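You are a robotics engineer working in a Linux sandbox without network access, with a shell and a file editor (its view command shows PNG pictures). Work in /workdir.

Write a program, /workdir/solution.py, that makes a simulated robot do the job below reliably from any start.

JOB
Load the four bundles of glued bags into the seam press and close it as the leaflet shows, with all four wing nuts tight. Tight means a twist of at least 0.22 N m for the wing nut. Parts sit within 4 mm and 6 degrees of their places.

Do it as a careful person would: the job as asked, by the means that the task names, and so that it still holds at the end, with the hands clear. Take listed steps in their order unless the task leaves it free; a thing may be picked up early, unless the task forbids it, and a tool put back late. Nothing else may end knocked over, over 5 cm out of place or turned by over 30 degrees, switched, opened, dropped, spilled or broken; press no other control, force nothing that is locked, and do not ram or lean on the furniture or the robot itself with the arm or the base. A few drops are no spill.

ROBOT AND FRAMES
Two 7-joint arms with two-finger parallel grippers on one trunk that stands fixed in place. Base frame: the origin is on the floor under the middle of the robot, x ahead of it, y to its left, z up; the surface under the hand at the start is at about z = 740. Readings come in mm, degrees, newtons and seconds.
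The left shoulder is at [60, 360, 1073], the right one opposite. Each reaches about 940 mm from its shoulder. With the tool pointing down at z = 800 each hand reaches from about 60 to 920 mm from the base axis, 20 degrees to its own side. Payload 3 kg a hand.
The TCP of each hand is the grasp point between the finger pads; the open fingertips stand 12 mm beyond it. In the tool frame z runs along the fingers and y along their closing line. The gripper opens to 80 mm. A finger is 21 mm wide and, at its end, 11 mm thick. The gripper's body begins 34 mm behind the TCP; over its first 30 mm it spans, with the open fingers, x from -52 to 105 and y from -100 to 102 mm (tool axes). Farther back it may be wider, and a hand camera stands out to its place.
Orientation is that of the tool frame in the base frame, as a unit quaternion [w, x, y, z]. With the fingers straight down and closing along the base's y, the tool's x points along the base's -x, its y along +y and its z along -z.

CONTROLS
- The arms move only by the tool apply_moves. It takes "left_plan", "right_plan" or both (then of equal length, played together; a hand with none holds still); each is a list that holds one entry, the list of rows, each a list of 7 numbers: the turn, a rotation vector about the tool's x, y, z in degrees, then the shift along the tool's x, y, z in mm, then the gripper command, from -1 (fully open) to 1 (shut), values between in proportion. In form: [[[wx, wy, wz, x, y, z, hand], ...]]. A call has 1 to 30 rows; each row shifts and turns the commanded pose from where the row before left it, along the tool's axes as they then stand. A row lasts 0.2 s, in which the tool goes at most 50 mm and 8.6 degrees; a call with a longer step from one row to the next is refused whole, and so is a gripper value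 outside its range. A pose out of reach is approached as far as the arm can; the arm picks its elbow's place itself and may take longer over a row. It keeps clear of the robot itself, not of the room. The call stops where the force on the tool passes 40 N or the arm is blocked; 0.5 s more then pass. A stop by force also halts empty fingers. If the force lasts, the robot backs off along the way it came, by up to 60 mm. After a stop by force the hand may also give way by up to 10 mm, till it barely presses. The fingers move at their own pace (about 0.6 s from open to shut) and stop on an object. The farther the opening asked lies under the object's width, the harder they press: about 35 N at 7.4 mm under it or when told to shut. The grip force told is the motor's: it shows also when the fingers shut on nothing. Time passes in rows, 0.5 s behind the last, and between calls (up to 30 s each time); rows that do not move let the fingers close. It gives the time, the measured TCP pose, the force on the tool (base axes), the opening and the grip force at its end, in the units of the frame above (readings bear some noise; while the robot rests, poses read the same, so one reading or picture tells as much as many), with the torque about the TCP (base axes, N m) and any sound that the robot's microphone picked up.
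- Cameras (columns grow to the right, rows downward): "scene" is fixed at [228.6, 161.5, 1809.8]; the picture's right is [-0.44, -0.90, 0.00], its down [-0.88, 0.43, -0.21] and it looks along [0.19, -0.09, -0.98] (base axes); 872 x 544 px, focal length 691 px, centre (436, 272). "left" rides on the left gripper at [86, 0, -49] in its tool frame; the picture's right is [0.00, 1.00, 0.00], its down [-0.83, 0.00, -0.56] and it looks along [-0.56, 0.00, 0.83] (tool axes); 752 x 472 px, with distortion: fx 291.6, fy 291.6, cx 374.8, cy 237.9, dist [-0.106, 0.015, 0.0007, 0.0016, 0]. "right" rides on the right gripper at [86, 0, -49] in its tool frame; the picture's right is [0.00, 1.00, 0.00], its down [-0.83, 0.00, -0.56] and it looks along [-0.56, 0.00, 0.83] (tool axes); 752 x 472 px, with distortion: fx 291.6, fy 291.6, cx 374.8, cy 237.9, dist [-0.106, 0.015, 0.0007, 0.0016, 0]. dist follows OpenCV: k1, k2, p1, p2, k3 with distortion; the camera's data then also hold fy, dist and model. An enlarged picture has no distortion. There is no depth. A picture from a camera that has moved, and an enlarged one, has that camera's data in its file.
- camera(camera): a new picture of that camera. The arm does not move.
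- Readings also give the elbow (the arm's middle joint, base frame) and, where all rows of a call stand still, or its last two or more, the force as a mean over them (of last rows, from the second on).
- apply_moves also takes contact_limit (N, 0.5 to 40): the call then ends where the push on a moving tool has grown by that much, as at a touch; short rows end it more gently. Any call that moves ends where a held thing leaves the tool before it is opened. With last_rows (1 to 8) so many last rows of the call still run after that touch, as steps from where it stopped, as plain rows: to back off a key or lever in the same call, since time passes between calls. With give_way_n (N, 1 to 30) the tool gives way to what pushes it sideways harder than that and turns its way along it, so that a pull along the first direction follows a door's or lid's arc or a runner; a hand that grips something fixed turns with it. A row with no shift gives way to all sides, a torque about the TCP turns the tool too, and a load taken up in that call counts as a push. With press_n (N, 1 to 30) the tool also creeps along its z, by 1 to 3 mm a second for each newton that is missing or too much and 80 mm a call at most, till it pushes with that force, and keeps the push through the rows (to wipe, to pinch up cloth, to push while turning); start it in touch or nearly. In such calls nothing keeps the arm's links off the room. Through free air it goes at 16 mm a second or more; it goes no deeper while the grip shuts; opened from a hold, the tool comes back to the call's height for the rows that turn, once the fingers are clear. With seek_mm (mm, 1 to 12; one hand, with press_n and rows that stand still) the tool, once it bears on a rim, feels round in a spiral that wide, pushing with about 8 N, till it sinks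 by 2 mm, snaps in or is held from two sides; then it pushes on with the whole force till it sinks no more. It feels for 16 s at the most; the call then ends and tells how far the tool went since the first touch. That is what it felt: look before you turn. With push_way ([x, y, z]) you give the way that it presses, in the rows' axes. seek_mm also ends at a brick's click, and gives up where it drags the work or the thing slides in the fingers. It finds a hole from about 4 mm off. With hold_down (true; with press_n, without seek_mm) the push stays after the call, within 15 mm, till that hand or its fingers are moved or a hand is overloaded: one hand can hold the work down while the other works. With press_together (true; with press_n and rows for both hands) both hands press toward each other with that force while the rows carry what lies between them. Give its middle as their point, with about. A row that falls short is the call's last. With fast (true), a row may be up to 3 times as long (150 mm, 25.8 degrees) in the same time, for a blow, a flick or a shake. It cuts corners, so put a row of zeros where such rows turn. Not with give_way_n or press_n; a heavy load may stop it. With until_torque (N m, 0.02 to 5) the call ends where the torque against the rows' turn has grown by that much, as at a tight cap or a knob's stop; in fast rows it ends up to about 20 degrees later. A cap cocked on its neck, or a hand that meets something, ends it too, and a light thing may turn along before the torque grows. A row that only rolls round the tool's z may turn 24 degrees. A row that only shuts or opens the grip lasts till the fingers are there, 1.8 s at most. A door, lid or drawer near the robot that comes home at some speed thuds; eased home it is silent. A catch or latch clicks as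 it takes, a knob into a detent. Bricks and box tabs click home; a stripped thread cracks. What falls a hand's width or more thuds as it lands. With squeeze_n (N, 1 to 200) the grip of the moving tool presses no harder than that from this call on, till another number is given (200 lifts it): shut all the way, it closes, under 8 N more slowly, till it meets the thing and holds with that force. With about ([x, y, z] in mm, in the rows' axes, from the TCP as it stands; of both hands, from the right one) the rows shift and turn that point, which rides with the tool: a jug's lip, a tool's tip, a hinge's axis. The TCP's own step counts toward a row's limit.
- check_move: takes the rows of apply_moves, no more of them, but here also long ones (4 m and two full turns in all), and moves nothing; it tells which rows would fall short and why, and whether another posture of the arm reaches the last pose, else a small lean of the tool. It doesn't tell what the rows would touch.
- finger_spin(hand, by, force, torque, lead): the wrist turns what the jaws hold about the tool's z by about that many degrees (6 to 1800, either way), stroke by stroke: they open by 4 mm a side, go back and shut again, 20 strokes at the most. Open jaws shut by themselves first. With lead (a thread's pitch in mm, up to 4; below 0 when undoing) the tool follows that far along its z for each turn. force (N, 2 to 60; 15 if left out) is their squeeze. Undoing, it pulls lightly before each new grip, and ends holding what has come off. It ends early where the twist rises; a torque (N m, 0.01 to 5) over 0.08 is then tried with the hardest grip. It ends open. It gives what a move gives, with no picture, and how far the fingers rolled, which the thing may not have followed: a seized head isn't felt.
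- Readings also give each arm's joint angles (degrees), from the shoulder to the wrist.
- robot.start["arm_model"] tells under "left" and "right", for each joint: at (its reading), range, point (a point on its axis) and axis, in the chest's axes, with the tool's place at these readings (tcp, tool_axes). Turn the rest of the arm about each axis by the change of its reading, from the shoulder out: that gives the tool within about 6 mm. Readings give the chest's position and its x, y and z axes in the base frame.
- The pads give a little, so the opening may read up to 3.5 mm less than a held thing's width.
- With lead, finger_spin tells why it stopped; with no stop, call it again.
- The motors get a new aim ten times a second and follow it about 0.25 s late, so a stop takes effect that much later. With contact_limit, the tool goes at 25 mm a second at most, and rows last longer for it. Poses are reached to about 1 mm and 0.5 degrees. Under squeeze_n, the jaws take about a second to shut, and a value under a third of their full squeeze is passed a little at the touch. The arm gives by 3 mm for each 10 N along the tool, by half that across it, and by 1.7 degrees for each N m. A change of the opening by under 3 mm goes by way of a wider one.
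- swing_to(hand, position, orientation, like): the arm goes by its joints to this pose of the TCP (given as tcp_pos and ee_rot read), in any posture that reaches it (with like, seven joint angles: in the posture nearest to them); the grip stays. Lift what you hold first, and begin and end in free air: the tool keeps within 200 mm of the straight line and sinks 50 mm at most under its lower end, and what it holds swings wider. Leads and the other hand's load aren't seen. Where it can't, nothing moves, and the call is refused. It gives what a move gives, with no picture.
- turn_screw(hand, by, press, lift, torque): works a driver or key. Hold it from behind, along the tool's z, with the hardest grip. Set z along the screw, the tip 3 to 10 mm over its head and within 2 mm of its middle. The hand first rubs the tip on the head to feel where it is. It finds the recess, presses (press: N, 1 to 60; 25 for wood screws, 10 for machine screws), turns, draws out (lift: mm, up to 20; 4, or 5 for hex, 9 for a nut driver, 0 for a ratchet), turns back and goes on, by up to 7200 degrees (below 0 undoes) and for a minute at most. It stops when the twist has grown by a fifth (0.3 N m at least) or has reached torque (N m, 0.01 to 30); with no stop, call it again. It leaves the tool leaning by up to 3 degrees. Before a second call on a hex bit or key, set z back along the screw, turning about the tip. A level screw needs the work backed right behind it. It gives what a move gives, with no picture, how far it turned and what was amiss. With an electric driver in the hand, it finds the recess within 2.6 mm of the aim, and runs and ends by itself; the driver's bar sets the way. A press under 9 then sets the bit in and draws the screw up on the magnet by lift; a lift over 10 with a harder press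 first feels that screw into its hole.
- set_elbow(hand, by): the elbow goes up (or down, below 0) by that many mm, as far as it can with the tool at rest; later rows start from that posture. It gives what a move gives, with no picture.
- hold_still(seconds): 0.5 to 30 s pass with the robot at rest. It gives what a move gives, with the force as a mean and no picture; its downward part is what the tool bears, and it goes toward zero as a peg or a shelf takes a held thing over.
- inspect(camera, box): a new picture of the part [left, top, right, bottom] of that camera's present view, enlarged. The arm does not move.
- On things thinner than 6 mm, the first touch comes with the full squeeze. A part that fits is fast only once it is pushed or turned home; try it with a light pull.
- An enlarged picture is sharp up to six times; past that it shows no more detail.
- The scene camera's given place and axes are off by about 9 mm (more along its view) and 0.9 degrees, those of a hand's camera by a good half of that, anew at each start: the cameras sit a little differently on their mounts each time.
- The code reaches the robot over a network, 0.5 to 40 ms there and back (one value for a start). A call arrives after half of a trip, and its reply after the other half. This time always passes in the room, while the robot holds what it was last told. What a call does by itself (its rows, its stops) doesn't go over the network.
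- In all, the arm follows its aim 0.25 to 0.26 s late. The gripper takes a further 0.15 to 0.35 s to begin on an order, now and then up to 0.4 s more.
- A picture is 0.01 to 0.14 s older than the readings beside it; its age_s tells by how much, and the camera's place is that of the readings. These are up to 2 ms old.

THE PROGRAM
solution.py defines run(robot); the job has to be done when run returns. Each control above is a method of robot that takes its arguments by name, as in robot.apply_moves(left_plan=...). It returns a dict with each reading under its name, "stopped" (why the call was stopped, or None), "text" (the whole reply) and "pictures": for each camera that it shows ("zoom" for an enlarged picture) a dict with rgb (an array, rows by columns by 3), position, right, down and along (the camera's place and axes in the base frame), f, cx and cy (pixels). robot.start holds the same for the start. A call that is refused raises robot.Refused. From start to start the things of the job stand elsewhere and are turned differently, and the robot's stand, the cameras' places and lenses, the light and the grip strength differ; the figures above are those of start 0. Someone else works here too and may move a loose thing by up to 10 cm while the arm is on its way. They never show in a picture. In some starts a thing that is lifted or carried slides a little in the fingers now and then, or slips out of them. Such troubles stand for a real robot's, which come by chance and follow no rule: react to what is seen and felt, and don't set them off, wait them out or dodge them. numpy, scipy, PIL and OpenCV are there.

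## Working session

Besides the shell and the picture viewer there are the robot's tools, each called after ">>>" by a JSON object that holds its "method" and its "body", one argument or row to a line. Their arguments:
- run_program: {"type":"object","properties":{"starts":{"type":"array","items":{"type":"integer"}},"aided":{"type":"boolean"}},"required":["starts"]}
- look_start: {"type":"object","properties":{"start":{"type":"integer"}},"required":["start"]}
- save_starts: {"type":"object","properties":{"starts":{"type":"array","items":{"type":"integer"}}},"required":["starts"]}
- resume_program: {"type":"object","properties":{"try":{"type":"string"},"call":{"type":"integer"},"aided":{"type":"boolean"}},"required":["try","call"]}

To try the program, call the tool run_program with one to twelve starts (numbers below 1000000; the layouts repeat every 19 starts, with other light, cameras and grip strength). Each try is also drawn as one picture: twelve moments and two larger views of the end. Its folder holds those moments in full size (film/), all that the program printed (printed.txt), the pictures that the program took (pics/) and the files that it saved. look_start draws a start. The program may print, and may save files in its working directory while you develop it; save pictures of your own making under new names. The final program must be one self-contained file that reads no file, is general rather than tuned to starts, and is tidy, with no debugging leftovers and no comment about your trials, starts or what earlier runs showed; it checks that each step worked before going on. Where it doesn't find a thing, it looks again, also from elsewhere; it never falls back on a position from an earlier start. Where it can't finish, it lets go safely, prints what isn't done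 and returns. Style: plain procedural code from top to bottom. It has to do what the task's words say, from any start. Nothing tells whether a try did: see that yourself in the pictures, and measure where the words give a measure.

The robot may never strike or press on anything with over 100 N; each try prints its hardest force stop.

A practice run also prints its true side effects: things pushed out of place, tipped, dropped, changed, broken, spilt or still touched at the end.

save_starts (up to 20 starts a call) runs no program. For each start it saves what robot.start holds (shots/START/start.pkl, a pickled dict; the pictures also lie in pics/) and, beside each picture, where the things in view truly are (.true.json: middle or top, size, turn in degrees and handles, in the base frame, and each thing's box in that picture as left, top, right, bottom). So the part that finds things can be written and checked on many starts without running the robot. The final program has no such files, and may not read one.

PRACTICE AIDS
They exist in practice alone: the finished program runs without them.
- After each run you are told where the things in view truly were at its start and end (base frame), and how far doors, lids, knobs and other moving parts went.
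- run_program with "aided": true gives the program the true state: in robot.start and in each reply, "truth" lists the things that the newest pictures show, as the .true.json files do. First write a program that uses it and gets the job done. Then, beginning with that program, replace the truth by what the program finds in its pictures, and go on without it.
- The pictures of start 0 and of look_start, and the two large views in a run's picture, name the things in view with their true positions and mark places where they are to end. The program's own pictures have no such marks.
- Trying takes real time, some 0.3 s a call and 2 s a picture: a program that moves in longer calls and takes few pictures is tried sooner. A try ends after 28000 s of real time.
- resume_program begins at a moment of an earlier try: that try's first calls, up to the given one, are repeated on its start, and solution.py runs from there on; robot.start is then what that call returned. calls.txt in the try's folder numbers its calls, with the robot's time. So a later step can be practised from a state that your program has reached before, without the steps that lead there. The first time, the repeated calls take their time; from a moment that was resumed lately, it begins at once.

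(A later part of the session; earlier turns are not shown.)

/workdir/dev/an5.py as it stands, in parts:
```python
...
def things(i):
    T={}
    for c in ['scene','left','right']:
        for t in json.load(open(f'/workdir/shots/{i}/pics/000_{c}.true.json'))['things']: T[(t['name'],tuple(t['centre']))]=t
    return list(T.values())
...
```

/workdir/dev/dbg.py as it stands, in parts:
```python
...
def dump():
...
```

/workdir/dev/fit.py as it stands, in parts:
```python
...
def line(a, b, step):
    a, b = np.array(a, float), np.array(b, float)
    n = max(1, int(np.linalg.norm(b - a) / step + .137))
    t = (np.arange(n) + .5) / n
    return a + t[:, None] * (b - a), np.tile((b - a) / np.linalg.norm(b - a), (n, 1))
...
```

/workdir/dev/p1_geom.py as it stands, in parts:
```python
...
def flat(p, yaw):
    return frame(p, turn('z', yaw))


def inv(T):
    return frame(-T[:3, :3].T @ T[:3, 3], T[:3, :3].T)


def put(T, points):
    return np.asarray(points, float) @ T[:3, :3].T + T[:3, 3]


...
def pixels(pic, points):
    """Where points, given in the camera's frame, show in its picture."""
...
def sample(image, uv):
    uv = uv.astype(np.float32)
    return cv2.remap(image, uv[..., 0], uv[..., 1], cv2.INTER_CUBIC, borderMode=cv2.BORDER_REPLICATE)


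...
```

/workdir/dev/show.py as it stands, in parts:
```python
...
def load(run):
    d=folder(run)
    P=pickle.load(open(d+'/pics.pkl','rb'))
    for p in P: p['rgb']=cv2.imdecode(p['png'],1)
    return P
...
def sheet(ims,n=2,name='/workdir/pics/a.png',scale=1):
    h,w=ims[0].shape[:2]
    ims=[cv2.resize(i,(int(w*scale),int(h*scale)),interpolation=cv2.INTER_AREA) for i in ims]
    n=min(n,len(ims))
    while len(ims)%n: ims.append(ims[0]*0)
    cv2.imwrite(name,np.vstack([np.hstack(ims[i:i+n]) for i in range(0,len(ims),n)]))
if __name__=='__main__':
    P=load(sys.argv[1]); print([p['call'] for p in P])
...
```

>>> {"method": "run_program", "body": {
  "starts": [19,20,21,22,23,24,25,26,27,28],
  "aided": true
}}

```text
start 19: the program ran to its end; ended at 6 s after 10 calls; force stops 0; side effects: none; picture: runs/015_start19/film.png
truly, at the start (base frame, mm): press bed middle [400.0, 74.0, 794.0], turned -89.0 degrees; glued sleeve bundle middle [327.0, -224.0, 749.0], turned 99.0 degrees; glued sleeve bundle middle [410.0, -185.0, 749.0], turned -90.0 degrees; thin middle board middle [352.0, 367.0, 748.0], turned -91.0 degrees; glued sleeve bundle middle [482.0, -154.0, 749.0], turned -90.0 degrees; glued sleeve bundle middle [576.0, -181.0, 749.0], turned -90.0 degrees; green top board middle [562.0, 428.0, 756.0], turned -98.0 degrees; clamp bar middle [513.0, 90.0, 746.0], turned 0.0 degrees; clamp bar middle [586.0, -10.0, 746.0], turned 21.0 degrees; thick washer middle [655.0, 36.0, 744.0], turned -62.0 degrees; thick washer middle [630.0, 179.0, 744.0], turned -171.0 degrees; thick washer middle [289.0, -89.0, 744.0], turned -67.0 degrees; thick washer middle [662.0, 231.0, 744.0], turned 87.0 degrees; wing nut middle [531.0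, 228.0, 751.0], turned 117.0 degrees; wing nut middle [572.0, 157.0, 751.0], turned 147.0 degrees; wing nut middle [269.0, 88.0, 751.0], turned 80.0 degrees
truly, at the end (base frame, mm): press bed middle [400.0, 74.0, 794.0], turned -89.0 degrees; glued sleeve bundle middle [327.0, -224.0, 749.0], turned 99.0 degrees; glued sleeve bundle middle [410.0, -185.0, 749.0], turned -90.0 degrees; thin middle board middle [352.0, 367.0, 748.0], turned -91.0 degrees; glued sleeve bundle middle [482.0, -154.0, 749.0], turned -90.0 degrees; glued sleeve bundle middle [576.0, -181.0, 749.0], turned -90.0 degrees; green top board middle [562.0, 428.0, 756.0], turned -98.0 degrees; clamp bar middle [513.0, 90.0, 746.0], turned 0.0 degrees; clamp bar middle [586.0, -10.0, 746.0], turned 21.0 degrees; thick washer middle [655.0, 36.0, 744.0], turned -62.0 degrees; thick washer middle [630.0, 179.0, 744.0], turned -171.0 degrees; thick washer middle [289.0, -89.0, 744.0], turned -67.0 degrees; thick washer middle [662.0, 231.0, 744.0], turned 87.0 degrees; wing nut middle [531.0, 228.0, 751.0], turned 117.0 degrees; wing nut middle [572.0, 157.0, 751.0], turned 147.0 degrees; wing nut middle [269.0, 88.0, 751.0], turned 80.0 degrees
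real 8.500589847564697

start 20: the program ran to its end; ended at 7 s after 10 calls; force stops 0; side effects: none; picture: runs/015_start20/film.png
truly, at the start (base frame, mm): press bed middle [396.0, 135.0, 794.0], turned 91.0 degrees; glued sleeve bundle middle [315.0, -221.0, 749.0], turned -95.0 degrees; glued sleeve bundle middle [406.0, -205.0, 749.0], turned -88.0 degrees; thin middle board middle [342.0, 435.0, 748.0], turned -96.0 degrees; glued sleeve bundle middle [495.0, -222.0, 749.0], turned -82.0 degrees; glued sleeve bundle middle [597.0, -249.0, 749.0], turned 98.0 degrees; green top board middle [532.0, 479.0, 756.0], turned -96.0 degrees; clamp bar middle [521.0, 96.0, 746.0], turned 3.0 degrees; clamp bar middle [602.0, -28.0, 746.0], turned 23.0 degrees; thick washer middle [567.0, 150.0, 744.0], turned -84.0 degrees; thick washer middle [656.0, 310.0, 744.0], turned -162.0 degrees; thick washer middle [522.0, -72.0, 744.0], turned -158.0 degrees; thick washer middle [663.0, 203.0, 744.0], turned 26.0 degrees; wing nut middle [603.0, 206.0, 751.0], turned 166.0 degrees; wing nut middle [718.0, -197.0, 751.0], turned 59.0 degrees; wing nut middle [585.0, 105.0, 751.0], turned 2.0 degrees
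truly, at the end (base frame, mm): press bed middle [396.0, 135.0, 794.0], turned 91.0 degrees; glued sleeve bundle middle [315.0, -221.0, 749.0], turned -95.0 degrees; glued sleeve bundle middle [406.0, -205.0, 749.0], turned -88.0 degrees; thin middle board middle [342.0, 435.0, 748.0], turned -96.0 degrees; glued sleeve bundle middle [495.0, -222.0, 749.0], turned -82.0 degrees; glued sleeve bundle middle [597.0, -249.0, 749.0], turned 98.0 degrees; green top board middle [532.0, 479.0, 756.0], turned -96.0 degrees; clamp bar middle [521.0, 96.0, 746.0], turned 3.0 degrees; clamp bar middle [602.0, -28.0, 746.0], turned 23.0 degrees; thick washer middle [567.0, 150.0, 744.0], turned -84.0 degrees; thick washer middle [656.0, 310.0, 744.0], turned -162.0 degrees; thick washer middle [522.0, -72.0, 744.0], turned -158.0 degrees; thick washer middle [663.0, 203.0, 744.0], turned 26.0 degrees; wing nut middle [603.0, 206.0, 751.0], turned 166.0 degrees; wing nut middle [718.0, -197.0, 751.0], turned 59.0 degrees; wing nut middle [585.0, 105.0, 751.0], turned 2.0 degrees
real 8.316455125808716

start 21: the program ran to its end; ended at 7 s after 10 calls; force stops 0; side effects: none; picture: runs/015_start21/film.png
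truly, at the start (base frame, mm): press bed middle [328.0, 54.0, 794.0], turned -90.0 degrees; glued sleeve bundle middle [284.0, -248.0, 749.0], turned -93.0 degrees; glued sleeve bundle middle [360.0, -235.0, 749.0], turned -90.0 degrees; thin middle board middle [332.0, 327.0, 748.0], turned -95.0 degrees; glued sleeve bundle middle [482.0, -237.0, 749.0], turned -64.0 degrees; glued sleeve bundle middle [591.0, -284.0, 749.0], turned -89.0 degrees; green top board middle [519.0, 373.0, 756.0], turned 89.0 degrees; clamp bar middle [451.0, 39.0, 746.0], turned 3.0 degrees; clamp bar middle [561.0, 23.0, 746.0], turned -10.0 degrees; thick washer middle [607.0, 132.0, 744.0], turned -56.0 degrees; thick washer middle [317.0, -127.0, 744.0], turned 11.0 degrees; thick washer middle [377.0, -116.0, 744.0], turned 3.0 degrees; wing nut middle [502.0, 87.0, 751.0], turned 88.0 degrees; wing nut middle [582.0, -165.0, 751.0], turned -38.0 degrees; wing nut middle [465.0, 190.0, 751.0], turned 37.0 degrees; wing nut middle [426.0, -117.0, 751.0], turned 143.0 degrees
truly, at the end (base frame, mm): press bed middle [328.0, 54.0, 794.0], turned -90.0 degrees; glued sleeve bundle middle [284.0, -248.0, 749.0], turned -93.0 degrees; glued sleeve bundle middle [360.0, -235.0, 749.0], turned -90.0 degrees; thin middle board middle [332.0, 327.0, 748.0], turned -95.0 degrees; glued sleeve bundle middle [482.0, -237.0, 749.0], turned -64.0 degrees; glued sleeve bundle middle [591.0, -284.0, 749.0], turned -89.0 degrees; green top board middle [519.0, 373.0, 756.0], turned 89.0 degrees; clamp bar middle [451.0, 39.0, 746.0], turned 3.0 degrees; clamp bar middle [561.0, 23.0, 746.0], turned -10.0 degrees; thick washer middle [216.0, 158.0, 744.0], turned -106.0 degrees; thick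 washer middle [607.0, 132.0, 744.0], turned -56.0 degrees; thick washer middle [317.0, -127.0, 744.0], turned 11.0 degrees; thick washer middle [377.0, -116.0, 744.0], turned 3.0 degrees; wing nut middle [502.0, 87.0, 751.0], turned 88.0 degrees; wing nut middle [582.0, -165.0, 751.0], turned -38.0 degrees; wing nut middle [465.0, 190.0, 751.0], turned 37.0 degrees
real 14.179224967956543

start 22: the program ran to its end; ended at 6 s after 10 calls; force stops 0; side effects: none; picture: runs/015_start22/film.png
truly, at the start (base frame, mm): press bed middle [380.0, -28.0, 794.0], turned -88.0 degrees; glued sleeve bundle middle [312.0, -281.0, 749.0], turned 100.0 degrees; glued sleeve bundle middle [409.0, -350.0, 749.0], turned 91.0 degrees; thin middle board middle [357.0, 266.0, 748.0], turned -95.0 degrees; glued sleeve bundle middle [502.0, -273.0, 749.0], turned -97.0 degrees; glued sleeve bundle middle [623.0, -283.0, 749.0], turned -92.0 degrees; green top board middle [540.0, 314.0, 756.0], turned -92.0 degrees; clamp bar middle [500.0, 36.0, 746.0], turned -5.0 degrees; clamp bar middle [562.0, -18.0, 746.0], turned 8.0 degrees; thick washer middle [266.0, -42.0, 744.0], turned 87.0 degrees; thick washer middle [677.0, 150.0, 744.0], turned 160.0 degrees; thick washer middle [660.0, 85.0, 744.0], turned 136.0 degrees; thick washer middle [614.0, -90.0, 744.0], turned 104.0 degrees; wing nut middle [576.0, 121.0, 751.0], turned -21.0 degrees; wing nut middle [515.0, 152.0, 751.0], turned -46.0 degrees; wing nut middle [585.0, -155.0, 751.0], turned 101.0 degrees
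truly, at the end (base frame, mm): press bed middle [380.0, -28.0, 794.0], turned -88.0 degrees; glued sleeve bundle middle [312.0, -281.0, 749.0], turned 100.0 degrees; glued sleeve bundle middle [409.0, -350.0, 749.0], turned 91.0 degrees; thin middle board middle [357.0, 266.0, 748.0], turned -95.0 degrees; glued sleeve bundle middle [502.0, -273.0, 749.0], turned -97.0 degrees; glued sleeve bundle middle [623.0, -283.0, 749.0], turned -92.0 degrees; green top board middle [540.0, 314.0, 756.0], turned -92.0 degrees; clamp bar middle [500.0, 36.0, 746.0], turned -5.0 degrees; clamp bar middle [562.0, -18.0, 746.0], turned 8.0 degrees; thick washer middle [266.0, -42.0, 744.0], turned 87.0 degrees; thick washer middle [677.0, 150.0, 744.0], turned 160.0 degrees; thick washer middle [660.0, 85.0, 744.0], turned 136.0 degrees; thick washer middle [614.0, -90.0, 744.0], turned 104.0 degrees; wing nut middle [576.0, 121.0, 751.0], turned -21.0 degrees; wing nut middle [515.0, 152.0, 751.0], turned -46.0 degrees; wing nut middle [585.0, -155.0, 751.0], turned 101.0 degrees
real 13.341919183731079

start 23: the program ran to its end; ended at 6 s after 10 calls; force stops 0; side effects: none; picture: runs/015_start23/film.png
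truly, at the start (base frame, mm): press bed middle [383.0, -10.0, 794.0], turned -90.0 degrees; glued sleeve bundle middle [304.0, -358.0, 749.0], turned -98.0 degrees; glued sleeve bundle middle [419.0, -329.0, 749.0], turned -96.0 degrees; thin middle board middle [371.0, 311.0, 748.0], turned -79.0 degrees; glued sleeve bundle middle [510.0, -278.0, 749.0], turned -88.0 degrees; glued sleeve bundle middle [603.0, -297.0, 749.0], turned -90.0 degrees; green top board middle [657.0, 359.0, 756.0], turned -38.0 degrees; clamp bar middle [522.0, 85.0, 746.0], turned -3.0 degrees; clamp bar middle [568.0, -10.0, 746.0], turned 0.0 degrees; thick washer middle [636.0, 11.0, 744.0], turned 175.0 degrees; thick washer middle [267.0, -28.0, 744.0], turned -52.0 degrees; thick washer middle [643.0, -30.0, 744.0], turned 83.0 degrees; thick washer middle [571.0, 164.0, 744.0], turned -147.0 degrees; wing nut middle [503.0, -77.0, 751.0], turned 109.0 degrees; wing nut middle [635.0, 73.0, 751.0], turned 177.0 degrees; wing nut middle [617.0, -166.0, 751.0], turned -104.0 degrees
truly, at the end (base frame, mm): press bed middle [383.0, -10.0, 794.0], turned -90.0 degrees; glued sleeve bundle middle [304.0, -358.0, 749.0], turned -98.0 degrees; glued sleeve bundle middle [419.0, -329.0, 749.0], turned -96.0 degrees; thin middle board middle [371.0, 311.0, 748.0], turned -79.0 degrees; glued sleeve bundle middle [510.0, -278.0, 749.0], turned -88.0 degrees; glued sleeve bundle middle [603.0, -297.0, 749.0], turned -90.0 degrees; green top board middle [657.0, 359.0, 756.0], turned -38.0 degrees; clamp bar middle [522.0, 85.0, 746.0], turned -3.0 degrees; clamp bar middle [568.0, -10.0, 746.0], turned 0.0 degrees; thick washer middle [636.0, 11.0, 744.0], turned 175.0 degrees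; thick washer middle [267.0, -28.0, 744.0], turned -52.0 degrees; thick washer middle [643.0, -30.0, 744.0], turned 83.0 degrees; thick washer middle [571.0, 164.0, 744.0], turned -147.0 degrees; wing nut middle [503.0, -77.0, 751.0], turned 109.0 degrees; wing nut middle [635.0, 73.0, 751.0], turned 177.0 degrees; wing nut middle [617.0, -166.0, 751.0], turned -104.0 degrees
real 9.304369926452637

start 24: the program ran to its end; ended at 6 s after 10 calls; force stops 0; side effects: none; picture: runs/015_start24/film.png
truly, at the start (base frame, mm): press bed middle [330.0, 4.0, 794.0], turned -89.0 degrees; glued sleeve bundle middle [286.0, -385.0, 749.0], turned -90.0 degrees; glued sleeve bundle middle [363.0, -311.0, 749.0], turned -88.0 degrees; thin middle board middle [300.0, 285.0, 748.0], turned -87.0 degrees; glued sleeve bundle middle [454.0, -281.0, 749.0], turned -88.0 degrees; glued sleeve bundle middle [529.0, -281.0, 749.0], turned -91.0 degrees; green top board middle [493.0, 295.0, 756.0], turned -92.0 degrees; clamp bar middle [495.0, 62.0, 746.0], turned 25.0 degrees; clamp bar middle [530.0, -131.0, 746.0], turned -77.0 degrees; thick washer middle [489.0, -41.0, 744.0], turned -96.0 degrees; thick washer middle [670.0, -288.0, 744.0], turned 137.0 degrees; thick washer middle [593.0, -302.0, 744.0], turned -75.0 degrees; wing nut middle [568.0, 15.0, 751.0], turned -109.0 degrees; wing nut middle [586.0, 111.0, 751.0], turned 52.0 degrees; wing nut middle [604.0, 269.0, 751.0], turned -81.0 degrees; wing nut middle [589.0, -64.0, 751.0], turned -95.0 degrees
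truly, at the end (base frame, mm): press bed middle [330.0, 4.0, 794.0], turned -89.0 degrees; glued sleeve bundle middle [286.0, -385.0, 749.0], turned -90.0 degrees; glued sleeve bundle middle [363.0, -311.0, 749.0], turned -88.0 degrees; thin middle board middle [300.0, 285.0, 748.0], turned -87.0 degrees; glued sleeve bundle middle [454.0, -281.0, 749.0], turned -88.0 degrees; glued sleeve bundle middle [529.0, -281.0, 749.0], turned -91.0 degrees; green top board middle [493.0, 295.0, 756.0], turned -92.0 degrees; clamp bar middle [495.0, 62.0, 746.0], turned 25.0 degrees; clamp bar middle [530.0, -131.0, 746.0], turned -77.0 degrees; thick washer middle [217.0, 17.0, 744.0], turned 13.0 degrees; thick washer middle [489.0, -41.0, 744.0], turned -96.0 degrees; thick washer middle [670.0, -288.0, 744.0], turned 137.0 degrees; thick washer middle [593.0, -302.0, 744.0], turned -75.0 degrees; wing nut middle [568.0, 15.0, 751.0], turned -109.0 degrees; wing nut middle [586.0, 111.0, 751.0], turned 52.0 degrees; wing nut middle [604.0, 269.0, 751.0], turned -81.0 degrees
real 13.873624086380005

start 25: the program ran to its end; ended at 7 s after 10 calls; force stops 0; side effects: none; picture: runs/015_start25/film.png
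truly, at the start (base frame, mm): press bed middle [386.0, -1.0, 794.0], turned -82.0 degrees; glued sleeve bundle middle [312.0, -284.0, 749.0], turned -78.0 degrees; glued sleeve bundle middle [414.0, -403.0, 749.0], turned -98.0 degrees; thin middle board middle [365.0, 311.0, 748.0], turned -90.0 degrees; glued sleeve bundle middle [511.0, -312.0, 749.0], turned 92.0 degrees; glued sleeve bundle middle [584.0, -285.0, 749.0], turned -90.0 degrees; green top board middle [537.0, 310.0, 756.0], turned -90.0 degrees; clamp bar middle [514.0, -31.0, 746.0], turned -1.0 degrees; clamp bar middle [563.0, -58.0, 746.0], turned 177.0 degrees; thick washer middle [540.0, 142.0, 744.0], turned 159.0 degrees; thick washer middle [692.0, 207.0, 744.0], turned 149.0 degrees; thick washer middle [520.0, -196.0, 744.0], turned -33.0 degrees; thick washer middle [573.0, -174.0, 744.0], turned -13.0 degrees; wing nut middle [655.0, -78.0, 751.0], turned -70.0 degrees; wing nut middle [630.0, 141.0, 751.0], turned -17.0 degrees; wing nut middle [625.0, 39.0, 751.0], turned -78.0 degrees
truly, at the end (base frame, mm): press bed middle [386.0, -1.0, 794.0], turned -82.0 degrees; glued sleeve bundle middle [312.0, -284.0, 749.0], turned -78.0 degrees; glued sleeve bundle middle [414.0, -403.0, 749.0], turned -98.0 degrees; thin middle board middle [365.0, 311.0, 748.0], turned -90.0 degrees; glued sleeve bundle middle [511.0, -312.0, 749.0], turned 92.0 degrees; glued sleeve bundle middle [584.0, -285.0, 749.0], turned -90.0 degrees; green top board middle [537.0, 310.0, 756.0], turned -90.0 degrees; clamp bar middle [514.0, -31.0, 746.0], turned -1.0 degrees; clamp bar middle [563.0, -58.0, 746.0], turned 177.0 degrees; thick washer middle [540.0, 142.0, 744.0], turned 159.0 degrees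; thick washer middle [692.0, 207.0, 744.0], turned 149.0 degrees; thick washer middle [520.0, -196.0, 744.0], turned -33.0 degrees; thick washer middle [573.0, -174.0, 744.0], turned -13.0 degrees; wing nut middle [655.0, -78.0, 751.0], turned -70.0 degrees; wing nut middle [630.0, 141.0, 751.0], turned -17.0 degrees; wing nut middle [625.0, 39.0, 751.0], turned -78.0 degrees
real 9.800131797790527

start 26: the program ran to its end; ended at 6 s after 10 calls; force stops 0; side effects: none; picture: runs/015_start26/film.png
truly, at the start (base frame, mm): press bed middle [375.0, -56.0, 794.0], turned 92.0 degrees; glued sleeve bundle middle [300.0, -286.0, 749.0], turned -91.0 degrees; glued sleeve bundle middle [403.0, -298.0, 749.0], turned -97.0 degrees; thin middle board middle [342.0, 316.0, 748.0], turned -91.0 degrees; glued sleeve bundle middle [493.0, -302.0, 749.0], turned -96.0 degrees; glued sleeve bundle middle [594.0, -291.0, 749.0], turned -93.0 degrees; green top board middle [561.0, 314.0, 756.0], turned -93.0 degrees; clamp bar middle [514.0, -67.0, 746.0], turned -7.0 degrees; clamp bar middle [569.0, -14.0, 746.0], turned 4.0 degrees; thick washer middle [629.0, -56.0, 744.0], turned -106.0 degrees; thick washer middle [581.0, -151.0, 744.0], turned -62.0 degrees; thick washer middle [263.0, -91.0, 744.0], turned 4.0 degrees; thick washer middle [651.0, -108.0, 744.0], turned -165.0 degrees; wing nut middle [595.0, 124.0, 751.0], turned 57.0 degrees; wing nut middle [671.0, -244.0, 751.0], turned -63.0 degrees; wing nut middle [765.0, -261.0, 751.0], turned -16.0 degrees
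truly, at the end (base frame, mm): press bed middle [375.0, -56.0, 794.0], turned 92.0 degrees; glued sleeve bundle middle [300.0, -286.0, 749.0], turned -91.0 degrees; glued sleeve bundle middle [403.0, -298.0, 749.0], turned -97.0 degrees; thin middle board middle [342.0, 316.0, 748.0], turned -91.0 degrees; glued sleeve bundle middle [493.0, -302.0, 749.0], turned -96.0 degrees; glued sleeve bundle middle [594.0, -291.0, 749.0], turned -93.0 degrees; green top board middle [561.0, 314.0, 756.0], turned -93.0 degrees; clamp bar middle [514.0, -67.0, 746.0], turned -7.0 degrees; clamp bar middle [569.0, -14.0, 746.0], turned 4.0 degrees; thick washer middle [629.0, -56.0, 744.0], turned -106.0 degrees; thick washer middle [581.0, -151.0, 744.0], turned -62.0 degrees; thick washer middle [263.0, -91.0, 744.0], turned 4.0 degrees; thick washer middle [651.0, -108.0, 744.0], turned -165.0 degrees; wing nut middle [595.0, 124.0, 751.0], turned 57.0 degrees; wing nut middle [671.0, -244.0, 751.0], turned -63.0 degrees; wing nut middle [765.0, -261.0, 751.0], turned -16.0 degrees
real 8.836094379425049

start 27: the program ran to its end; ended at 6 s after 10 calls; force stops 0; side effects: none; picture: runs/015_start27/film.png
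truly, at the start (base frame, mm): press bed middle [397.0, -9.0, 794.0], turned -88.0 degrees; glued sleeve bundle middle [316.0, -251.0, 749.0], turned -97.0 degrees; glued sleeve bundle middle [414.0, -244.0, 749.0], turned -93.0 degrees; thin middle board middle [357.0, 277.0, 748.0], turned -84.0 degrees; glued sleeve bundle middle [529.0, -288.0, 749.0], turned -85.0 degrees; glued sleeve bundle middle [681.0, -360.0, 749.0], turned -100.0 degrees; green top board middle [546.0, 288.0, 756.0], turned -91.0 degrees; clamp bar middle [513.0, -10.0, 746.0], turned 0.0 degrees; clamp bar middle [278.0, -67.0, 746.0], turned -2.0 degrees; thick washer middle [641.0, 120.0, 744.0], turned -133.0 degrees; thick washer middle [276.0, 98.0, 744.0], turned -30.0 degrees; thick washer middle [669.0, 15.0, 744.0], turned 123.0 degrees; thick washer middle [567.0, -127.0, 744.0], turned 73.0 degrees; wing nut middle [664.0, 275.0, 751.0], turned 17.0 degrees; wing nut middle [618.0, -39.0, 751.0], turned -102.0 degrees; wing nut middle [582.0, 82.0, 751.0], turned 33.0 degrees
truly, at the end (base frame, mm): press bed middle [397.0, -9.0, 794.0], turned -88.0 degrees; glued sleeve bundle middle [316.0, -251.0, 749.0], turned -97.0 degrees; glued sleeve bundle middle [414.0, -244.0, 749.0], turned -93.0 degrees; thin middle board middle [357.0, 277.0, 748.0], turned -84.0 degrees; glued sleeve bundle middle [529.0, -288.0, 749.0], turned -85.0 degrees; glued sleeve bundle middle [681.0, -360.0, 749.0], turned -100.0 degrees; green top board middle [546.0, 288.0, 756.0], turned -91.0 degrees; clamp bar middle [513.0, -10.0, 746.0], turned 0.0 degrees; clamp bar middle [278.0, -67.0, 746.0], turned -2.0 degrees; thick washer middle [641.0, 120.0, 744.0], turned -133.0 degrees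; thick washer middle [276.0, 98.0, 744.0], turned -30.0 degrees; thick washer middle [669.0, 15.0, 744.0], turned 123.0 degrees; thick washer middle [567.0, -127.0, 744.0], turned 73.0 degrees; wing nut middle [664.0, 275.0, 751.0], turned 17.0 degrees; wing nut middle [618.0, -39.0, 751.0], turned -102.0 degrees; wing nut middle [582.0, 82.0, 751.0], turned 33.0 degrees
real 9.280192375183105

start 28: the program ran to its end; ended at 6 s after 10 calls; force stops 0; side effects: none; picture: runs/015_start28/film.png
truly, at the start (base frame, mm): press bed middle [383.0, 12.0, 794.0], turned 83.0 degrees; glued sleeve bundle middle [307.0, -375.0, 749.0], turned -69.0 degrees; glued sleeve bundle middle [410.0, -285.0, 749.0], turned -90.0 degrees; thin middle board middle [360.0, 327.0, 748.0], turned -97.0 degrees; glued sleeve bundle middle [521.0, -317.0, 749.0], turned -92.0 degrees; glued sleeve bundle middle [635.0, -343.0, 749.0], turned 105.0 degrees; green top board middle [638.0, 348.0, 756.0], turned 175.0 degrees; clamp bar middle [515.0, -57.0, 746.0], turned 0.0 degrees; clamp bar middle [581.0, -6.0, 746.0], turned 10.0 degrees; thick washer middle [610.0, -215.0, 744.0], turned -39.0 degrees; thick washer middle [501.0, 206.0, 744.0], turned 166.0 degrees; thick washer middle [309.0, -243.0, 744.0], turned 145.0 degrees; thick washer middle [487.0, -198.0, 744.0], turned 130.0 degrees; wing nut middle [600.0, 136.0, 751.0], turned 145.0 degrees; wing nut middle [654.0, 7.0, 751.0], turned -17.0 degrees; wing nut middle [575.0, -169.0, 751.0], turned -165.0 degrees
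truly, at the end (base frame, mm): press bed middle [383.0, 12.0, 794.0], turned 83.0 degrees; glued sleeve bundle middle [307.0, -375.0, 749.0], turned -69.0 degrees; glued sleeve bundle middle [410.0, -285.0, 749.0], turned -90.0 degrees; thin middle board middle [360.0, 327.0, 748.0], turned -97.0 degrees; glued sleeve bundle middle [521.0, -317.0, 749.0], turned -92.0 degrees; glued sleeve bundle middle [635.0, -343.0, 749.0], turned 105.0 degrees; green top board middle [638.0, 348.0, 756.0], turned 175.0 degrees; clamp bar middle [515.0, -57.0, 746.0], turned 0.0 degrees; clamp bar middle [581.0, -6.0, 746.0], turned 10.0 degrees; thick washer middle [610.0, -215.0, 744.0], turned -39.0 degrees; thick washer middle [501.0, 206.0, 744.0], turned 166.0 degrees; thick washer middle [309.0, -243.0, 744.0], turned 145.0 degrees; thick washer middle [487.0, -198.0, 744.0], turned 130.0 degrees; wing nut middle [600.0, 136.0, 751.0], turned 145.0 degrees; wing nut middle [654.0, 7.0, 751.0], turned -17.0 degrees; wing nut middle [575.0, -169.0, 751.0], turned -165.0 degrees
real 11.816375494003296
```

>>> {"method": "run_program", "body": {
  "starts": [29,30,31,32,33,34,35,36,37],
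  "aided": true
}}

```text
start 29: the program ran to its end; ended at 7 s after 10 calls; force stops 0; side effects: none; picture: runs/016_start29/film.png
truly, at the start (base frame, mm): press bed middle [393.0, -3.0, 794.0], turned -92.0 degrees; glued sleeve bundle middle [323.0, -263.0, 749.0], turned -93.0 degrees; glued sleeve bundle middle [422.0, -325.0, 749.0], turned -87.0 degrees; thin middle board middle [381.0, 311.0, 748.0], turned -90.0 degrees; glued sleeve bundle middle [500.0, -282.0, 749.0], turned -89.0 degrees; glued sleeve bundle middle [724.0, -347.0, 749.0], turned 64.0 degrees; green top board middle [561.0, 317.0, 756.0], turned 95.0 degrees; clamp bar middle [523.0, 0.0, 746.0], turned -1.0 degrees; clamp bar middle [569.0, -36.0, 746.0], turned -2.0 degrees; thick washer middle [271.0, 118.0, 744.0], turned -177.0 degrees; thick washer middle [629.0, 48.0, 744.0], turned -142.0 degrees; thick washer middle [399.0, -191.0, 744.0], turned 17.0 degrees; thick washer middle [524.0, -116.0, 744.0], turned 88.0 degrees; wing nut middle [606.0, 107.0, 751.0], turned -137.0 degrees; wing nut middle [633.0, 1.0, 751.0], turned 159.0 degrees; wing nut middle [598.0, -198.0, 751.0], turned 125.0 degrees
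truly, at the end (base frame, mm): press bed middle [393.0, -3.0, 794.0], turned -92.0 degrees; glued sleeve bundle middle [323.0, -263.0, 749.0], turned -93.0 degrees; glued sleeve bundle middle [422.0, -325.0, 749.0], turned -87.0 degrees; thin middle board middle [381.0, 311.0, 748.0], turned -90.0 degrees; glued sleeve bundle middle [500.0, -282.0, 749.0], turned -89.0 degrees; glued sleeve bundle middle [724.0, -347.0, 749.0], turned 64.0 degrees; green top board middle [561.0, 317.0, 756.0], turned 95.0 degrees; clamp bar middle [523.0, 0.0, 746.0], turned -1.0 degrees; clamp bar middle [569.0, -36.0, 746.0], turned -2.0 degrees; thick washer middle [271.0, 118.0, 744.0], turned -177.0 degrees; thick washer middle [629.0, 48.0, 744.0], turned -142.0 degrees; thick washer middle [399.0, -191.0, 744.0], turned 17.0 degrees; thick washer middle [524.0, -116.0, 744.0], turned 88.0 degrees; wing nut middle [606.0, 107.0, 751.0], turned -137.0 degrees; wing nut middle [633.0, 1.0, 751.0], turned 159.0 degrees; wing nut middle [598.0, -198.0, 751.0], turned 125.0 degrees
real 10.141343116760254

start 30: the program ran to its end; ended at 7 s after 10 calls; force stops 0; side effects: none; picture: runs/016_start30/film.png
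truly, at the start (base frame, mm): press bed middle [421.0, 129.0, 794.0], turned -90.0 degrees; glued sleeve bundle middle [355.0, -132.0, 749.0], turned -98.0 degrees; glued sleeve bundle middle [462.0, -266.0, 749.0], turned 88.0 degrees; thin middle board middle [412.0, 434.0, 748.0], turned -92.0 degrees; glued sleeve bundle middle [548.0, -128.0, 749.0], turned -87.0 degrees; glued sleeve bundle middle [636.0, -232.0, 749.0], turned 92.0 degrees; green top board middle [596.0, 434.0, 756.0], turned -89.0 degrees; clamp bar middle [551.0, 127.0, 746.0], turned -6.0 degrees; clamp bar middle [622.0, 103.0, 746.0], turned -15.0 degrees; thick washer middle [599.0, 271.0, 744.0], turned 42.0 degrees; thick washer middle [538.0, 276.0, 744.0], turned 129.0 degrees; thick washer middle [712.0, -27.0, 744.0], turned -101.0 degrees; thick washer middle [473.0, -98.0, 744.0], turned -170.0 degrees; wing nut middle [707.0, 244.0, 751.0], turned -160.0 degrees; wing nut middle [653.0, 250.0, 751.0], turned 86.0 degrees; wing nut middle [698.0, 86.0, 751.0], turned 46.0 degrees
truly, at the end (base frame, mm): press bed middle [421.0, 129.0, 794.0], turned -90.0 degrees; glued sleeve bundle middle [355.0, -132.0, 749.0], turned -98.0 degrees; glued sleeve bundle middle [462.0, -266.0, 749.0], turned 88.0 degrees; thin middle board middle [412.0, 434.0, 748.0], turned -92.0 degrees; glued sleeve bundle middle [548.0, -128.0, 749.0], turned -87.0 degrees; glued sleeve bundle middle [636.0, -232.0, 749.0], turned 92.0 degrees; green top board middle [596.0, 434.0, 756.0], turned -89.0 degrees; clamp bar middle [551.0, 127.0, 746.0], turned -6.0 degrees; clamp bar middle [622.0, 103.0, 746.0], turned -15.0 degrees; thick washer middle [599.0, 271.0, 744.0], turned 42.0 degrees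; thick washer middle [538.0, 276.0, 744.0], turned 129.0 degrees; thick washer middle [712.0, -27.0, 744.0], turned -101.0 degrees; thick washer middle [473.0, -98.0, 744.0], turned -170.0 degrees; wing nut middle [707.0, 244.0, 751.0], turned -160.0 degrees; wing nut middle [653.0, 250.0, 751.0], turned 86.0 degrees; wing nut middle [698.0, 86.0, 751.0], turned 46.0 degrees
real 8.015087842941284

start 31: the program ran to its end; ended at 6 s after 10 calls; force stops 0; side effects: none; picture: runs/016_start31/film.png
truly, at the start (base frame, mm): press bed middle [446.0, 43.0, 794.0], turned -90.0 degrees; glued sleeve bundle middle [352.0, -196.0, 749.0], turned -89.0 degrees; glued sleeve bundle middle [466.0, -219.0, 749.0], turned -91.0 degrees; thin middle board middle [412.0, 316.0, 748.0], turned -86.0 degrees; glued sleeve bundle middle [544.0, -198.0, 749.0], turned -91.0 degrees; glued sleeve bundle middle [676.0, -165.0, 749.0], turned -177.0 degrees; green top board middle [620.0, 402.0, 756.0], turned -80.0 degrees; clamp bar middle [567.0, 94.0, 746.0], turned 8.0 degrees; clamp bar middle [622.0, 134.0, 746.0], turned 3.0 degrees; thick washer middle [335.0, 95.0, 744.0], turned -98.0 degrees; thick washer middle [698.0, 65.0, 744.0], turned 54.0 degrees; thick washer middle [652.0, -273.0, 744.0], turned -7.0 degrees; thick washer middle [643.0, -29.0, 744.0], turned -93.0 degrees; wing nut middle [657.0, -79.0, 751.0], turned 11.0 degrees; wing nut middle [686.0, 213.0, 751.0], turned -58.0 degrees; wing nut middle [732.0, -292.0, 751.0], turned -78.0 degrees
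truly, at the end (base frame, mm): press bed middle [446.0, 43.0, 794.0], turned -90.0 degrees; glued sleeve bundle middle [352.0, -196.0, 749.0], turned -89.0 degrees; glued sleeve bundle middle [466.0, -219.0, 749.0], turned -91.0 degrees; thin middle board middle [412.0, 316.0, 748.0], turned -86.0 degrees; glued sleeve bundle middle [544.0, -198.0, 749.0], turned -91.0 degrees; glued sleeve bundle middle [676.0, -165.0, 749.0], turned -177.0 degrees; green top board middle [620.0, 402.0, 756.0], turned -80.0 degrees; clamp bar middle [567.0, 94.0, 746.0], turned 8.0 degrees; clamp bar middle [622.0, 134.0, 746.0], turned 3.0 degrees; thick washer middle [335.0, 95.0, 744.0], turned -98.0 degrees; thick washer middle [698.0, 65.0, 744.0], turned 54.0 degrees; thick washer middle [652.0, -273.0, 744.0], turned -7.0 degrees; thick washer middle [643.0, -29.0, 744.0], turned -93.0 degrees; wing nut middle [657.0, -79.0, 751.0], turned 11.0 degrees; wing nut middle [686.0, 213.0, 751.0], turned -58.0 degrees; wing nut middle [732.0, -292.0, 751.0], turned -78.0 degrees
real 7.930132865905762

start 32: the program ran to its end; ended at 7 s after 10 calls; force stops 0; side effects: none; picture: runs/016_start32/film.png
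truly, at the start (base frame, mm): press bed middle [356.0, -50.0, 794.0], turned -90.0 degrees; glued sleeve bundle middle [321.0, -297.0, 749.0], turned -91.0 degrees; glued sleeve bundle middle [429.0, -283.0, 749.0], turned -94.0 degrees; thin middle board middle [357.0, 309.0, 748.0], turned -88.0 degrees; glued sleeve bundle middle [507.0, -266.0, 749.0], turned 90.0 degrees; glued sleeve bundle middle [706.0, -327.0, 749.0], turned 148.0 degrees; green top board middle [546.0, 354.0, 756.0], turned -85.0 degrees; clamp bar middle [477.0, 15.0, 746.0], turned -6.0 degrees; clamp bar middle [548.0, 44.0, 746.0], turned 12.0 degrees; thick washer middle [326.0, 127.0, 744.0], turned 74.0 degrees; thick washer middle [495.0, 177.0, 744.0], turned -67.0 degrees; thick washer middle [536.0, -85.0, 744.0], turned -176.0 degrees; thick washer middle [562.0, -301.0, 744.0], turned 93.0 degrees; wing nut middle [648.0, 74.0, 751.0], turned -119.0 degrees; wing nut middle [414.0, 138.0, 751.0], turned 66.0 degrees; wing nut middle [552.0, -148.0, 751.0], turned -61.0 degrees
truly, at the end (base frame, mm): press bed middle [356.0, -50.0, 794.0], turned -90.0 degrees; glued sleeve bundle middle [321.0, -297.0, 749.0], turned -91.0 degrees; glued sleeve bundle middle [429.0, -283.0, 749.0], turned -94.0 degrees; thin middle board middle [357.0, 309.0, 748.0], turned -88.0 degrees; glued sleeve bundle middle [507.0, -266.0, 749.0], turned 90.0 degrees; glued sleeve bundle middle [706.0, -327.0, 749.0], turned 148.0 degrees; green top board middle [546.0, 354.0, 756.0], turned -85.0 degrees; clamp bar middle [477.0, 15.0, 746.0], turned -6.0 degrees; clamp bar middle [548.0, 44.0, 746.0], turned 12.0 degrees; thick washer middle [326.0, 127.0, 744.0], turned 74.0 degrees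; thick washer middle [495.0, 177.0, 744.0], turned -67.0 degrees; thick washer middle [536.0, -85.0, 744.0], turned -176.0 degrees; thick washer middle [562.0, -301.0, 744.0], turned 93.0 degrees; wing nut middle [648.0, 74.0, 751.0], turned -119.0 degrees; wing nut middle [414.0, 138.0, 751.0], turned 66.0 degrees; wing nut middle [552.0, -148.0, 751.0], turned -61.0 degrees
real 9.155908584594727

start 33: the program ran to its end; ended at 7 s after 10 calls; force stops 0; side effects: none; picture: runs/016_start33/film.png
truly, at the start (base frame, mm): press bed middle [383.0, 40.0, 794.0], turned -90.0 degrees; glued sleeve bundle middle [314.0, -238.0, 749.0], turned -91.0 degrees; glued sleeve bundle middle [397.0, -254.0, 749.0], turned -87.0 degrees; thin middle board middle [370.0, 314.0, 748.0], turned -86.0 degrees; glued sleeve bundle middle [497.0, -358.0, 749.0], turned -109.0 degrees; glued sleeve bundle middle [642.0, -317.0, 749.0], turned -111.0 degrees; green top board middle [616.0, 415.0, 756.0], turned 95.0 degrees; clamp bar middle [514.0, 17.0, 746.0], turned 11.0 degrees; clamp bar middle [599.0, 28.0, 746.0], turned -23.0 degrees; thick washer middle [550.0, -136.0, 744.0], turned -40.0 degrees; thick washer middle [270.0, 107.0, 744.0], turned -149.0 degrees; thick washer middle [275.0, -128.0, 744.0], turned -119.0 degrees; thick washer middle [453.0, -129.0, 744.0], turned -81.0 degrees; wing nut middle [617.0, 179.0, 751.0], turned -51.0 degrees; wing nut middle [553.0, 194.0, 751.0], turned -25.0 degrees; wing nut middle [679.0, 35.0, 751.0], turned -125.0 degrees
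truly, at the end (base frame, mm): press bed middle [383.0, 40.0, 794.0], turned -90.0 degrees; glued sleeve bundle middle [314.0, -238.0, 749.0], turned -91.0 degrees; glued sleeve bundle middle [397.0, -254.0, 749.0], turned -87.0 degrees; thin middle board middle [370.0, 314.0, 748.0], turned -86.0 degrees; glued sleeve bundle middle [497.0, -358.0, 749.0], turned -109.0 degrees; glued sleeve bundle middle [642.0, -317.0, 749.0], turned -111.0 degrees; green top board middle [616.0, 415.0, 756.0], turned 95.0 degrees; clamp bar middle [514.0, 17.0, 746.0], turned 11.0 degrees; clamp bar middle [599.0, 28.0, 746.0], turned -23.0 degrees; thick washer middle [550.0, -136.0, 744.0], turned -40.0 degrees; thick washer middle [270.0, 107.0, 744.0], turned -149.0 degrees; thick washer middle [275.0, -128.0, 744.0], turned -119.0 degrees; thick washer middle [453.0, -129.0, 744.0], turned -81.0 degrees; wing nut middle [617.0, 179.0, 751.0], turned -51.0 degrees; wing nut middle [553.0, 194.0, 751.0], turned -25.0 degrees; wing nut middle [679.0, 35.0, 751.0], turned -125.0 degrees
real 11.434557676315308

start 34: the program ran to its end; ended at 7 s after 10 calls; force stops 0; side effects: none; picture: runs/016_start34/film.png
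truly, at the start (base frame, mm): press bed middle [371.0, 55.0, 794.0], turned -92.0 degrees; glued sleeve bundle middle [336.0, -234.0, 749.0], turned -88.0 degrees; glued sleeve bundle middle [410.0, -235.0, 749.0], turned -90.0 degrees; thin middle board middle [361.0, 378.0, 748.0], turned -92.0 degrees; glued sleeve bundle middle [484.0, -268.0, 749.0], turned -91.0 degrees; glued sleeve bundle middle [636.0, -310.0, 749.0], turned -144.0 degrees; green top board middle [540.0, 321.0, 756.0], turned -90.0 degrees; clamp bar middle [520.0, -50.0, 746.0], turned -175.0 degrees; clamp bar middle [584.0, 25.0, 746.0], turned 7.0 degrees; thick washer middle [632.0, 90.0, 744.0], turned -93.0 degrees; thick washer middle [536.0, 135.0, 744.0], turned 18.0 degrees; thick washer middle [328.0, -122.0, 744.0], turned -100.0 degrees; thick washer middle [416.0, -124.0, 744.0], turned -68.0 degrees; wing nut middle [667.0, 153.0, 751.0], turned -90.0 degrees; wing nut middle [648.0, -84.0, 751.0], turned 54.0 degrees; wing nut middle [656.0, -202.0, 751.0], turned 145.0 degrees
truly, at the end (base frame, mm): press bed middle [371.0, 55.0, 794.0], turned -92.0 degrees; glued sleeve bundle middle [336.0, -234.0, 749.0], turned -88.0 degrees; glued sleeve bundle middle [410.0, -235.0, 749.0], turned -90.0 degrees; thin middle board middle [361.0, 378.0, 748.0], turned -92.0 degrees; glued sleeve bundle middle [484.0, -268.0, 749.0], turned -91.0 degrees; glued sleeve bundle middle [636.0, -310.0, 749.0], turned -144.0 degrees; green top board middle [540.0, 321.0, 756.0], turned -90.0 degrees; clamp bar middle [520.0, -50.0, 746.0], turned -175.0 degrees; clamp bar middle [584.0, 25.0, 746.0], turned 7.0 degrees; thick washer middle [632.0, 90.0, 744.0], turned -93.0 degrees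; thick washer middle [536.0, 135.0, 744.0], turned 18.0 degrees; thick washer middle [328.0, -122.0, 744.0], turned -100.0 degrees; thick washer middle [416.0, -124.0, 744.0], turned -68.0 degrees; wing nut middle [667.0, 153.0, 751.0], turned -90.0 degrees; wing nut middle [648.0, -84.0, 751.0], turned 54.0 degrees; wing nut middle [656.0, -202.0, 751.0], turned 145.0 degrees
real 9.197712659835815

start 35: the program ran to its end; ended at 7 s after 10 calls; force stops 0; side effects: none; picture: runs/016_start35/film.png
truly, at the start (base frame, mm): press bed middle [375.0, 17.0, 794.0], turned -92.0 degrees; glued sleeve bundle middle [332.0, -309.0, 749.0], turned 93.0 degrees; glued sleeve bundle middle [438.0, -315.0, 749.0], turned -91.0 degrees; thin middle board middle [369.0, 315.0, 748.0], turned -88.0 degrees; glued sleeve bundle middle [514.0, -361.0, 749.0], turned 92.0 degrees; glued sleeve bundle middle [661.0, -381.0, 749.0], turned -142.0 degrees; green top board middle [569.0, 312.0, 756.0], turned -84.0 degrees; clamp bar middle [493.0, 75.0, 746.0], turned 179.0 degrees; clamp bar middle [564.0, 39.0, 746.0], turned -3.0 degrees; thick washer middle [621.0, 109.0, 744.0], turned -11.0 degrees; thick washer middle [655.0, 64.0, 744.0], turned -173.0 degrees; thick washer middle [429.0, -152.0, 744.0], turned -100.0 degrees; thick washer middle [506.0, -88.0, 744.0], turned 47.0 degrees; wing nut middle [601.0, 161.0, 751.0], turned -4.0 degrees; wing nut middle [584.0, -115.0, 751.0], turned -48.0 degrees; wing nut middle [522.0, -220.0, 751.0], turned 28.0 degrees
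truly, at the end (base frame, mm): press bed middle [375.0, 17.0, 794.0], turned -92.0 degrees; glued sleeve bundle middle [332.0, -309.0, 749.0], turned 93.0 degrees; glued sleeve bundle middle [438.0, -315.0, 749.0], turned -91.0 degrees; thin middle board middle [369.0, 315.0, 748.0], turned -88.0 degrees; glued sleeve bundle middle [514.0, -361.0, 749.0], turned 92.0 degrees; glued sleeve bundle middle [661.0, -381.0, 749.0], turned -142.0 degrees; green top board middle [569.0, 312.0, 756.0], turned -84.0 degrees; clamp bar middle [493.0, 75.0, 746.0], turned 179.0 degrees; clamp bar middle [564.0, 39.0, 746.0], turned -3.0 degrees; thick washer middle [621.0, 109.0, 744.0], turned -11.0 degrees; thick washer middle [655.0, 64.0, 744.0], turned -173.0 degrees; thick washer middle [429.0, -152.0, 744.0], turned -100.0 degrees; thick washer middle [506.0, -88.0, 744.0], turned 47.0 degrees; wing nut middle [601.0, 161.0, 751.0], turned -4.0 degrees; wing nut middle [584.0, -115.0, 751.0], turned -48.0 degrees; wing nut middle [522.0, -220.0, 751.0], turned 28.0 degrees
real 8.661992311477661

start 36: the program ran to its end; ended at 7 s after 10 calls; force stops 0; side effects: none; picture: runs/016_start36/film.png
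truly, at the start (base frame, mm): press bed middle [299.0, -2.0, 794.0], turned -90.0 degrees; glued sleeve bundle middle [258.0, -321.0, 749.0], turned -94.0 degrees; glued sleeve bundle middle [344.0, -336.0, 749.0], turned -86.0 degrees; thin middle board middle [316.0, 286.0, 748.0], turned -91.0 degrees; glued sleeve bundle middle [435.0, -248.0, 749.0], turned -94.0 degrees; glued sleeve bundle middle [531.0, -290.0, 749.0], turned -98.0 degrees; green top board middle [495.0, 283.0, 756.0], turned -90.0 degrees; clamp bar middle [464.0, -42.0, 746.0], turned 1.0 degrees; clamp bar middle [411.0, -25.0, 746.0], turned 1.0 degrees; thick washer middle [549.0, 66.0, 744.0], turned 55.0 degrees; thick washer middle [434.0, 115.0, 744.0], turned -129.0 degrees; thick washer middle [570.0, -405.0, 744.0], turned 170.0 degrees; thick washer middle [627.0, -228.0, 744.0], turned 152.0 degrees; wing nut middle [538.0, 17.0, 751.0], turned 13.0 degrees; wing nut middle [569.0, 121.0, 751.0], turned 21.0 degrees; wing nut middle [539.0, -44.0, 751.0], turned -62.0 degrees
truly, at the end (base frame, mm): press bed middle [299.0, -2.0, 794.0], turned -90.0 degrees; glued sleeve bundle middle [258.0, -321.0, 749.0], turned -94.0 degrees; glued sleeve bundle middle [344.0, -336.0, 749.0], turned -86.0 degrees; thin middle board middle [316.0, 286.0, 748.0], turned -91.0 degrees; glued sleeve bundle middle [435.0, -248.0, 749.0], turned -94.0 degrees; glued sleeve bundle middle [531.0, -290.0, 749.0], turned -98.0 degrees; green top board middle [495.0, 283.0, 756.0], turned -90.0 degrees; clamp bar middle [464.0, -42.0, 746.0], turned 1.0 degrees; clamp bar middle [411.0, -25.0, 746.0], turned 1.0 degrees; thick washer middle [549.0, 66.0, 744.0], turned 55.0 degrees; thick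 washer middle [434.0, 115.0, 744.0], turned -129.0 degrees; thick washer middle [570.0, -405.0, 744.0], turned 170.0 degrees; thick washer middle [627.0, -228.0, 744.0], turned 152.0 degrees; wing nut middle [538.0, 17.0, 751.0], turned 13.0 degrees; wing nut middle [569.0, 121.0, 751.0], turned 21.0 degrees; wing nut middle [539.0, -44.0, 751.0], turned -62.0 degrees
real 10.86615538597107

start 37: the program ran to its end; ended at 7 s after 10 calls; force stops 0; side effects: none; picture: runs/016_start37/film.png
truly, at the start (base frame, mm): press bed middle [371.0, -27.0, 794.0], turned 103.0 degrees; glued sleeve bundle middle [324.0, -269.0, 749.0], turned -95.0 degrees; glued sleeve bundle middle [421.0, -394.0, 749.0], turned -91.0 degrees; thin middle board middle [370.0, 287.0, 748.0], turned -87.0 degrees; glued sleeve bundle middle [507.0, -276.0, 749.0], turned -93.0 degrees; glued sleeve bundle middle [584.0, -285.0, 749.0], turned -90.0 degrees; green top board middle [554.0, 294.0, 756.0], turned -85.0 degrees; clamp bar middle [517.0, -6.0, 746.0], turned 173.0 degrees; clamp bar middle [574.0, -31.0, 746.0], turned -6.0 degrees; thick washer middle [517.0, 135.0, 744.0], turned -100.0 degrees; thick washer middle [664.0, -72.0, 744.0], turned -74.0 degrees; thick washer middle [567.0, -152.0, 744.0], turned 72.0 degrees; thick washer middle [526.0, -145.0, 744.0], turned 180.0 degrees; wing nut middle [637.0, 99.0, 751.0], turned 142.0 degrees; wing nut middle [371.0, 138.0, 751.0], turned 8.0 degrees; wing nut middle [567.0, 124.0, 751.0], turned -54.0 degrees
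truly, at the end (base frame, mm): press bed middle [371.0, -27.0, 794.0], turned 103.0 degrees; glued sleeve bundle middle [324.0, -269.0, 749.0], turned -95.0 degrees; glued sleeve bundle middle [421.0, -394.0, 749.0], turned -91.0 degrees; thin middle board middle [370.0, 287.0, 748.0], turned -87.0 degrees; glued sleeve bundle middle [507.0, -276.0, 749.0], turned -93.0 degrees; glued sleeve bundle middle [584.0, -285.0, 749.0], turned -90.0 degrees; green top board middle [554.0, 294.0, 756.0], turned -85.0 degrees; clamp bar middle [517.0, -6.0, 746.0], turned 173.0 degrees; clamp bar middle [574.0, -31.0, 746.0], turned -6.0 degrees; thick washer middle [517.0, 135.0, 744.0], turned -100.0 degrees; thick washer middle [664.0, -72.0, 744.0], turned -74.0 degrees; thick washer middle [567.0, -152.0, 744.0], turned 72.0 degrees; thick washer middle [526.0, -145.0, 744.0], turned 180.0 degrees; wing nut middle [637.0, 99.0, 751.0], turned 142.0 degrees; wing nut middle [371.0, 138.0, 751.0], turned 8.0 degrees; wing nut middle [567.0, 124.0, 751.0], turned -54.0 degrees
real 12.483765602111816
```

```bash
cd /workdir/dev; cat > lay.py <<'EOF'
import pickle,json,glob,numpy as np
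from show import load,folder,sheet
from p1_geom import *
NAMES={'press bed':'bed','glued sleeve bundle':'bundle','thin middle board':'middle board','green top board':'top board','clamp bar':'clamp bar','thick washer':'washer','wing nut':'wing nut'}
def survey_run(i): return f'{15 if i<10 else 16}.{19+i}'
def all_things(i):
    T={}
    for c in ['scene','left','right']:
        for t in json.load(open(f'/workdir/shots/{i}/pics/000_{c}.true.json'))['things']: T[(t['name'],tuple(t['centre']))]=t
    for p in load(survey_run(i)):
        for t in p['truth']: T[(t['name'],tuple(t['centre']))]=t
    return list(T.values())
def layout(i):
    out=[]
    for t in all_things(i):
        if t['name'] in NAMES:
            n=NAMES[t['name']]
            out.append((n,flat([*t['centre'][:2],740],t['yaw']+90*(n=='clamp bar'))))
    return out
if __name__=='__main__':
    import cv2,collections
    L={};ims=[]
    X,Y=np.meshgrid(np.arange(1050,120,-3.),np.arange(750,-650,-3.),indexing='ij')
    P=np.c_[X.ravel(),Y.ravel(),740+0*X.ravel()]
    for i in range(19):
        L[i]=layout(i)
        print(i,len(L[i]),[(t['name'],t['centre'],t['size'],t['yaw'],t['tilt']) for t in all_things(i) if 'leaf' in t['name']][:1], min([round(-t['centre'][1]) for t in all_things(i) if t['name'] not in NAMES and 'leaf' not in t['name']] or [0]))
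        out=np.zeros(X.shape+(3,),np.uint8)
        for p in load(survey_run(i))[::3]:
            uv=pixels(p,put(inv(p['camera']),P)).reshape(X.shape+(2,))
            ok=(uv>0).all(2)&(uv<[752,472]).all(2)&((Y>-100) if p['hand']=='left' else (Y<=-100))
            out[ok]=sample(p['rgb'],uv)[ok]
        cv2.putText(out,str(i),(5,20),0,.7,(255,0,255),2)
        for y in (600,500,-500): cv2.line(out,((750-y)//3,0),((750-y)//3,30),(255,0,0),1)
        ims.append(out[:,:,::-1].copy())
    pickle.dump(L,open('layouts.pkl','wb'))
    sheet(ims,4,scale=.95)
EOF
python lay.py
```

```text
0 16 [] 0
1 17 [] 0
2 17 [] 0
3 16 [] 0
4 16 [] 0
5 17 [] 0
6 16 [] 0
7 17 [] 0
8 17 [] 0
9 16 [] 0
10 19 [] 0
11 16 [] 0
12 16 [] 0
13 16 [] 0
14 20 [] 0
15 16 [] 0
16 16 [] 0
17 17 [] 0
18 16 [] 0
```

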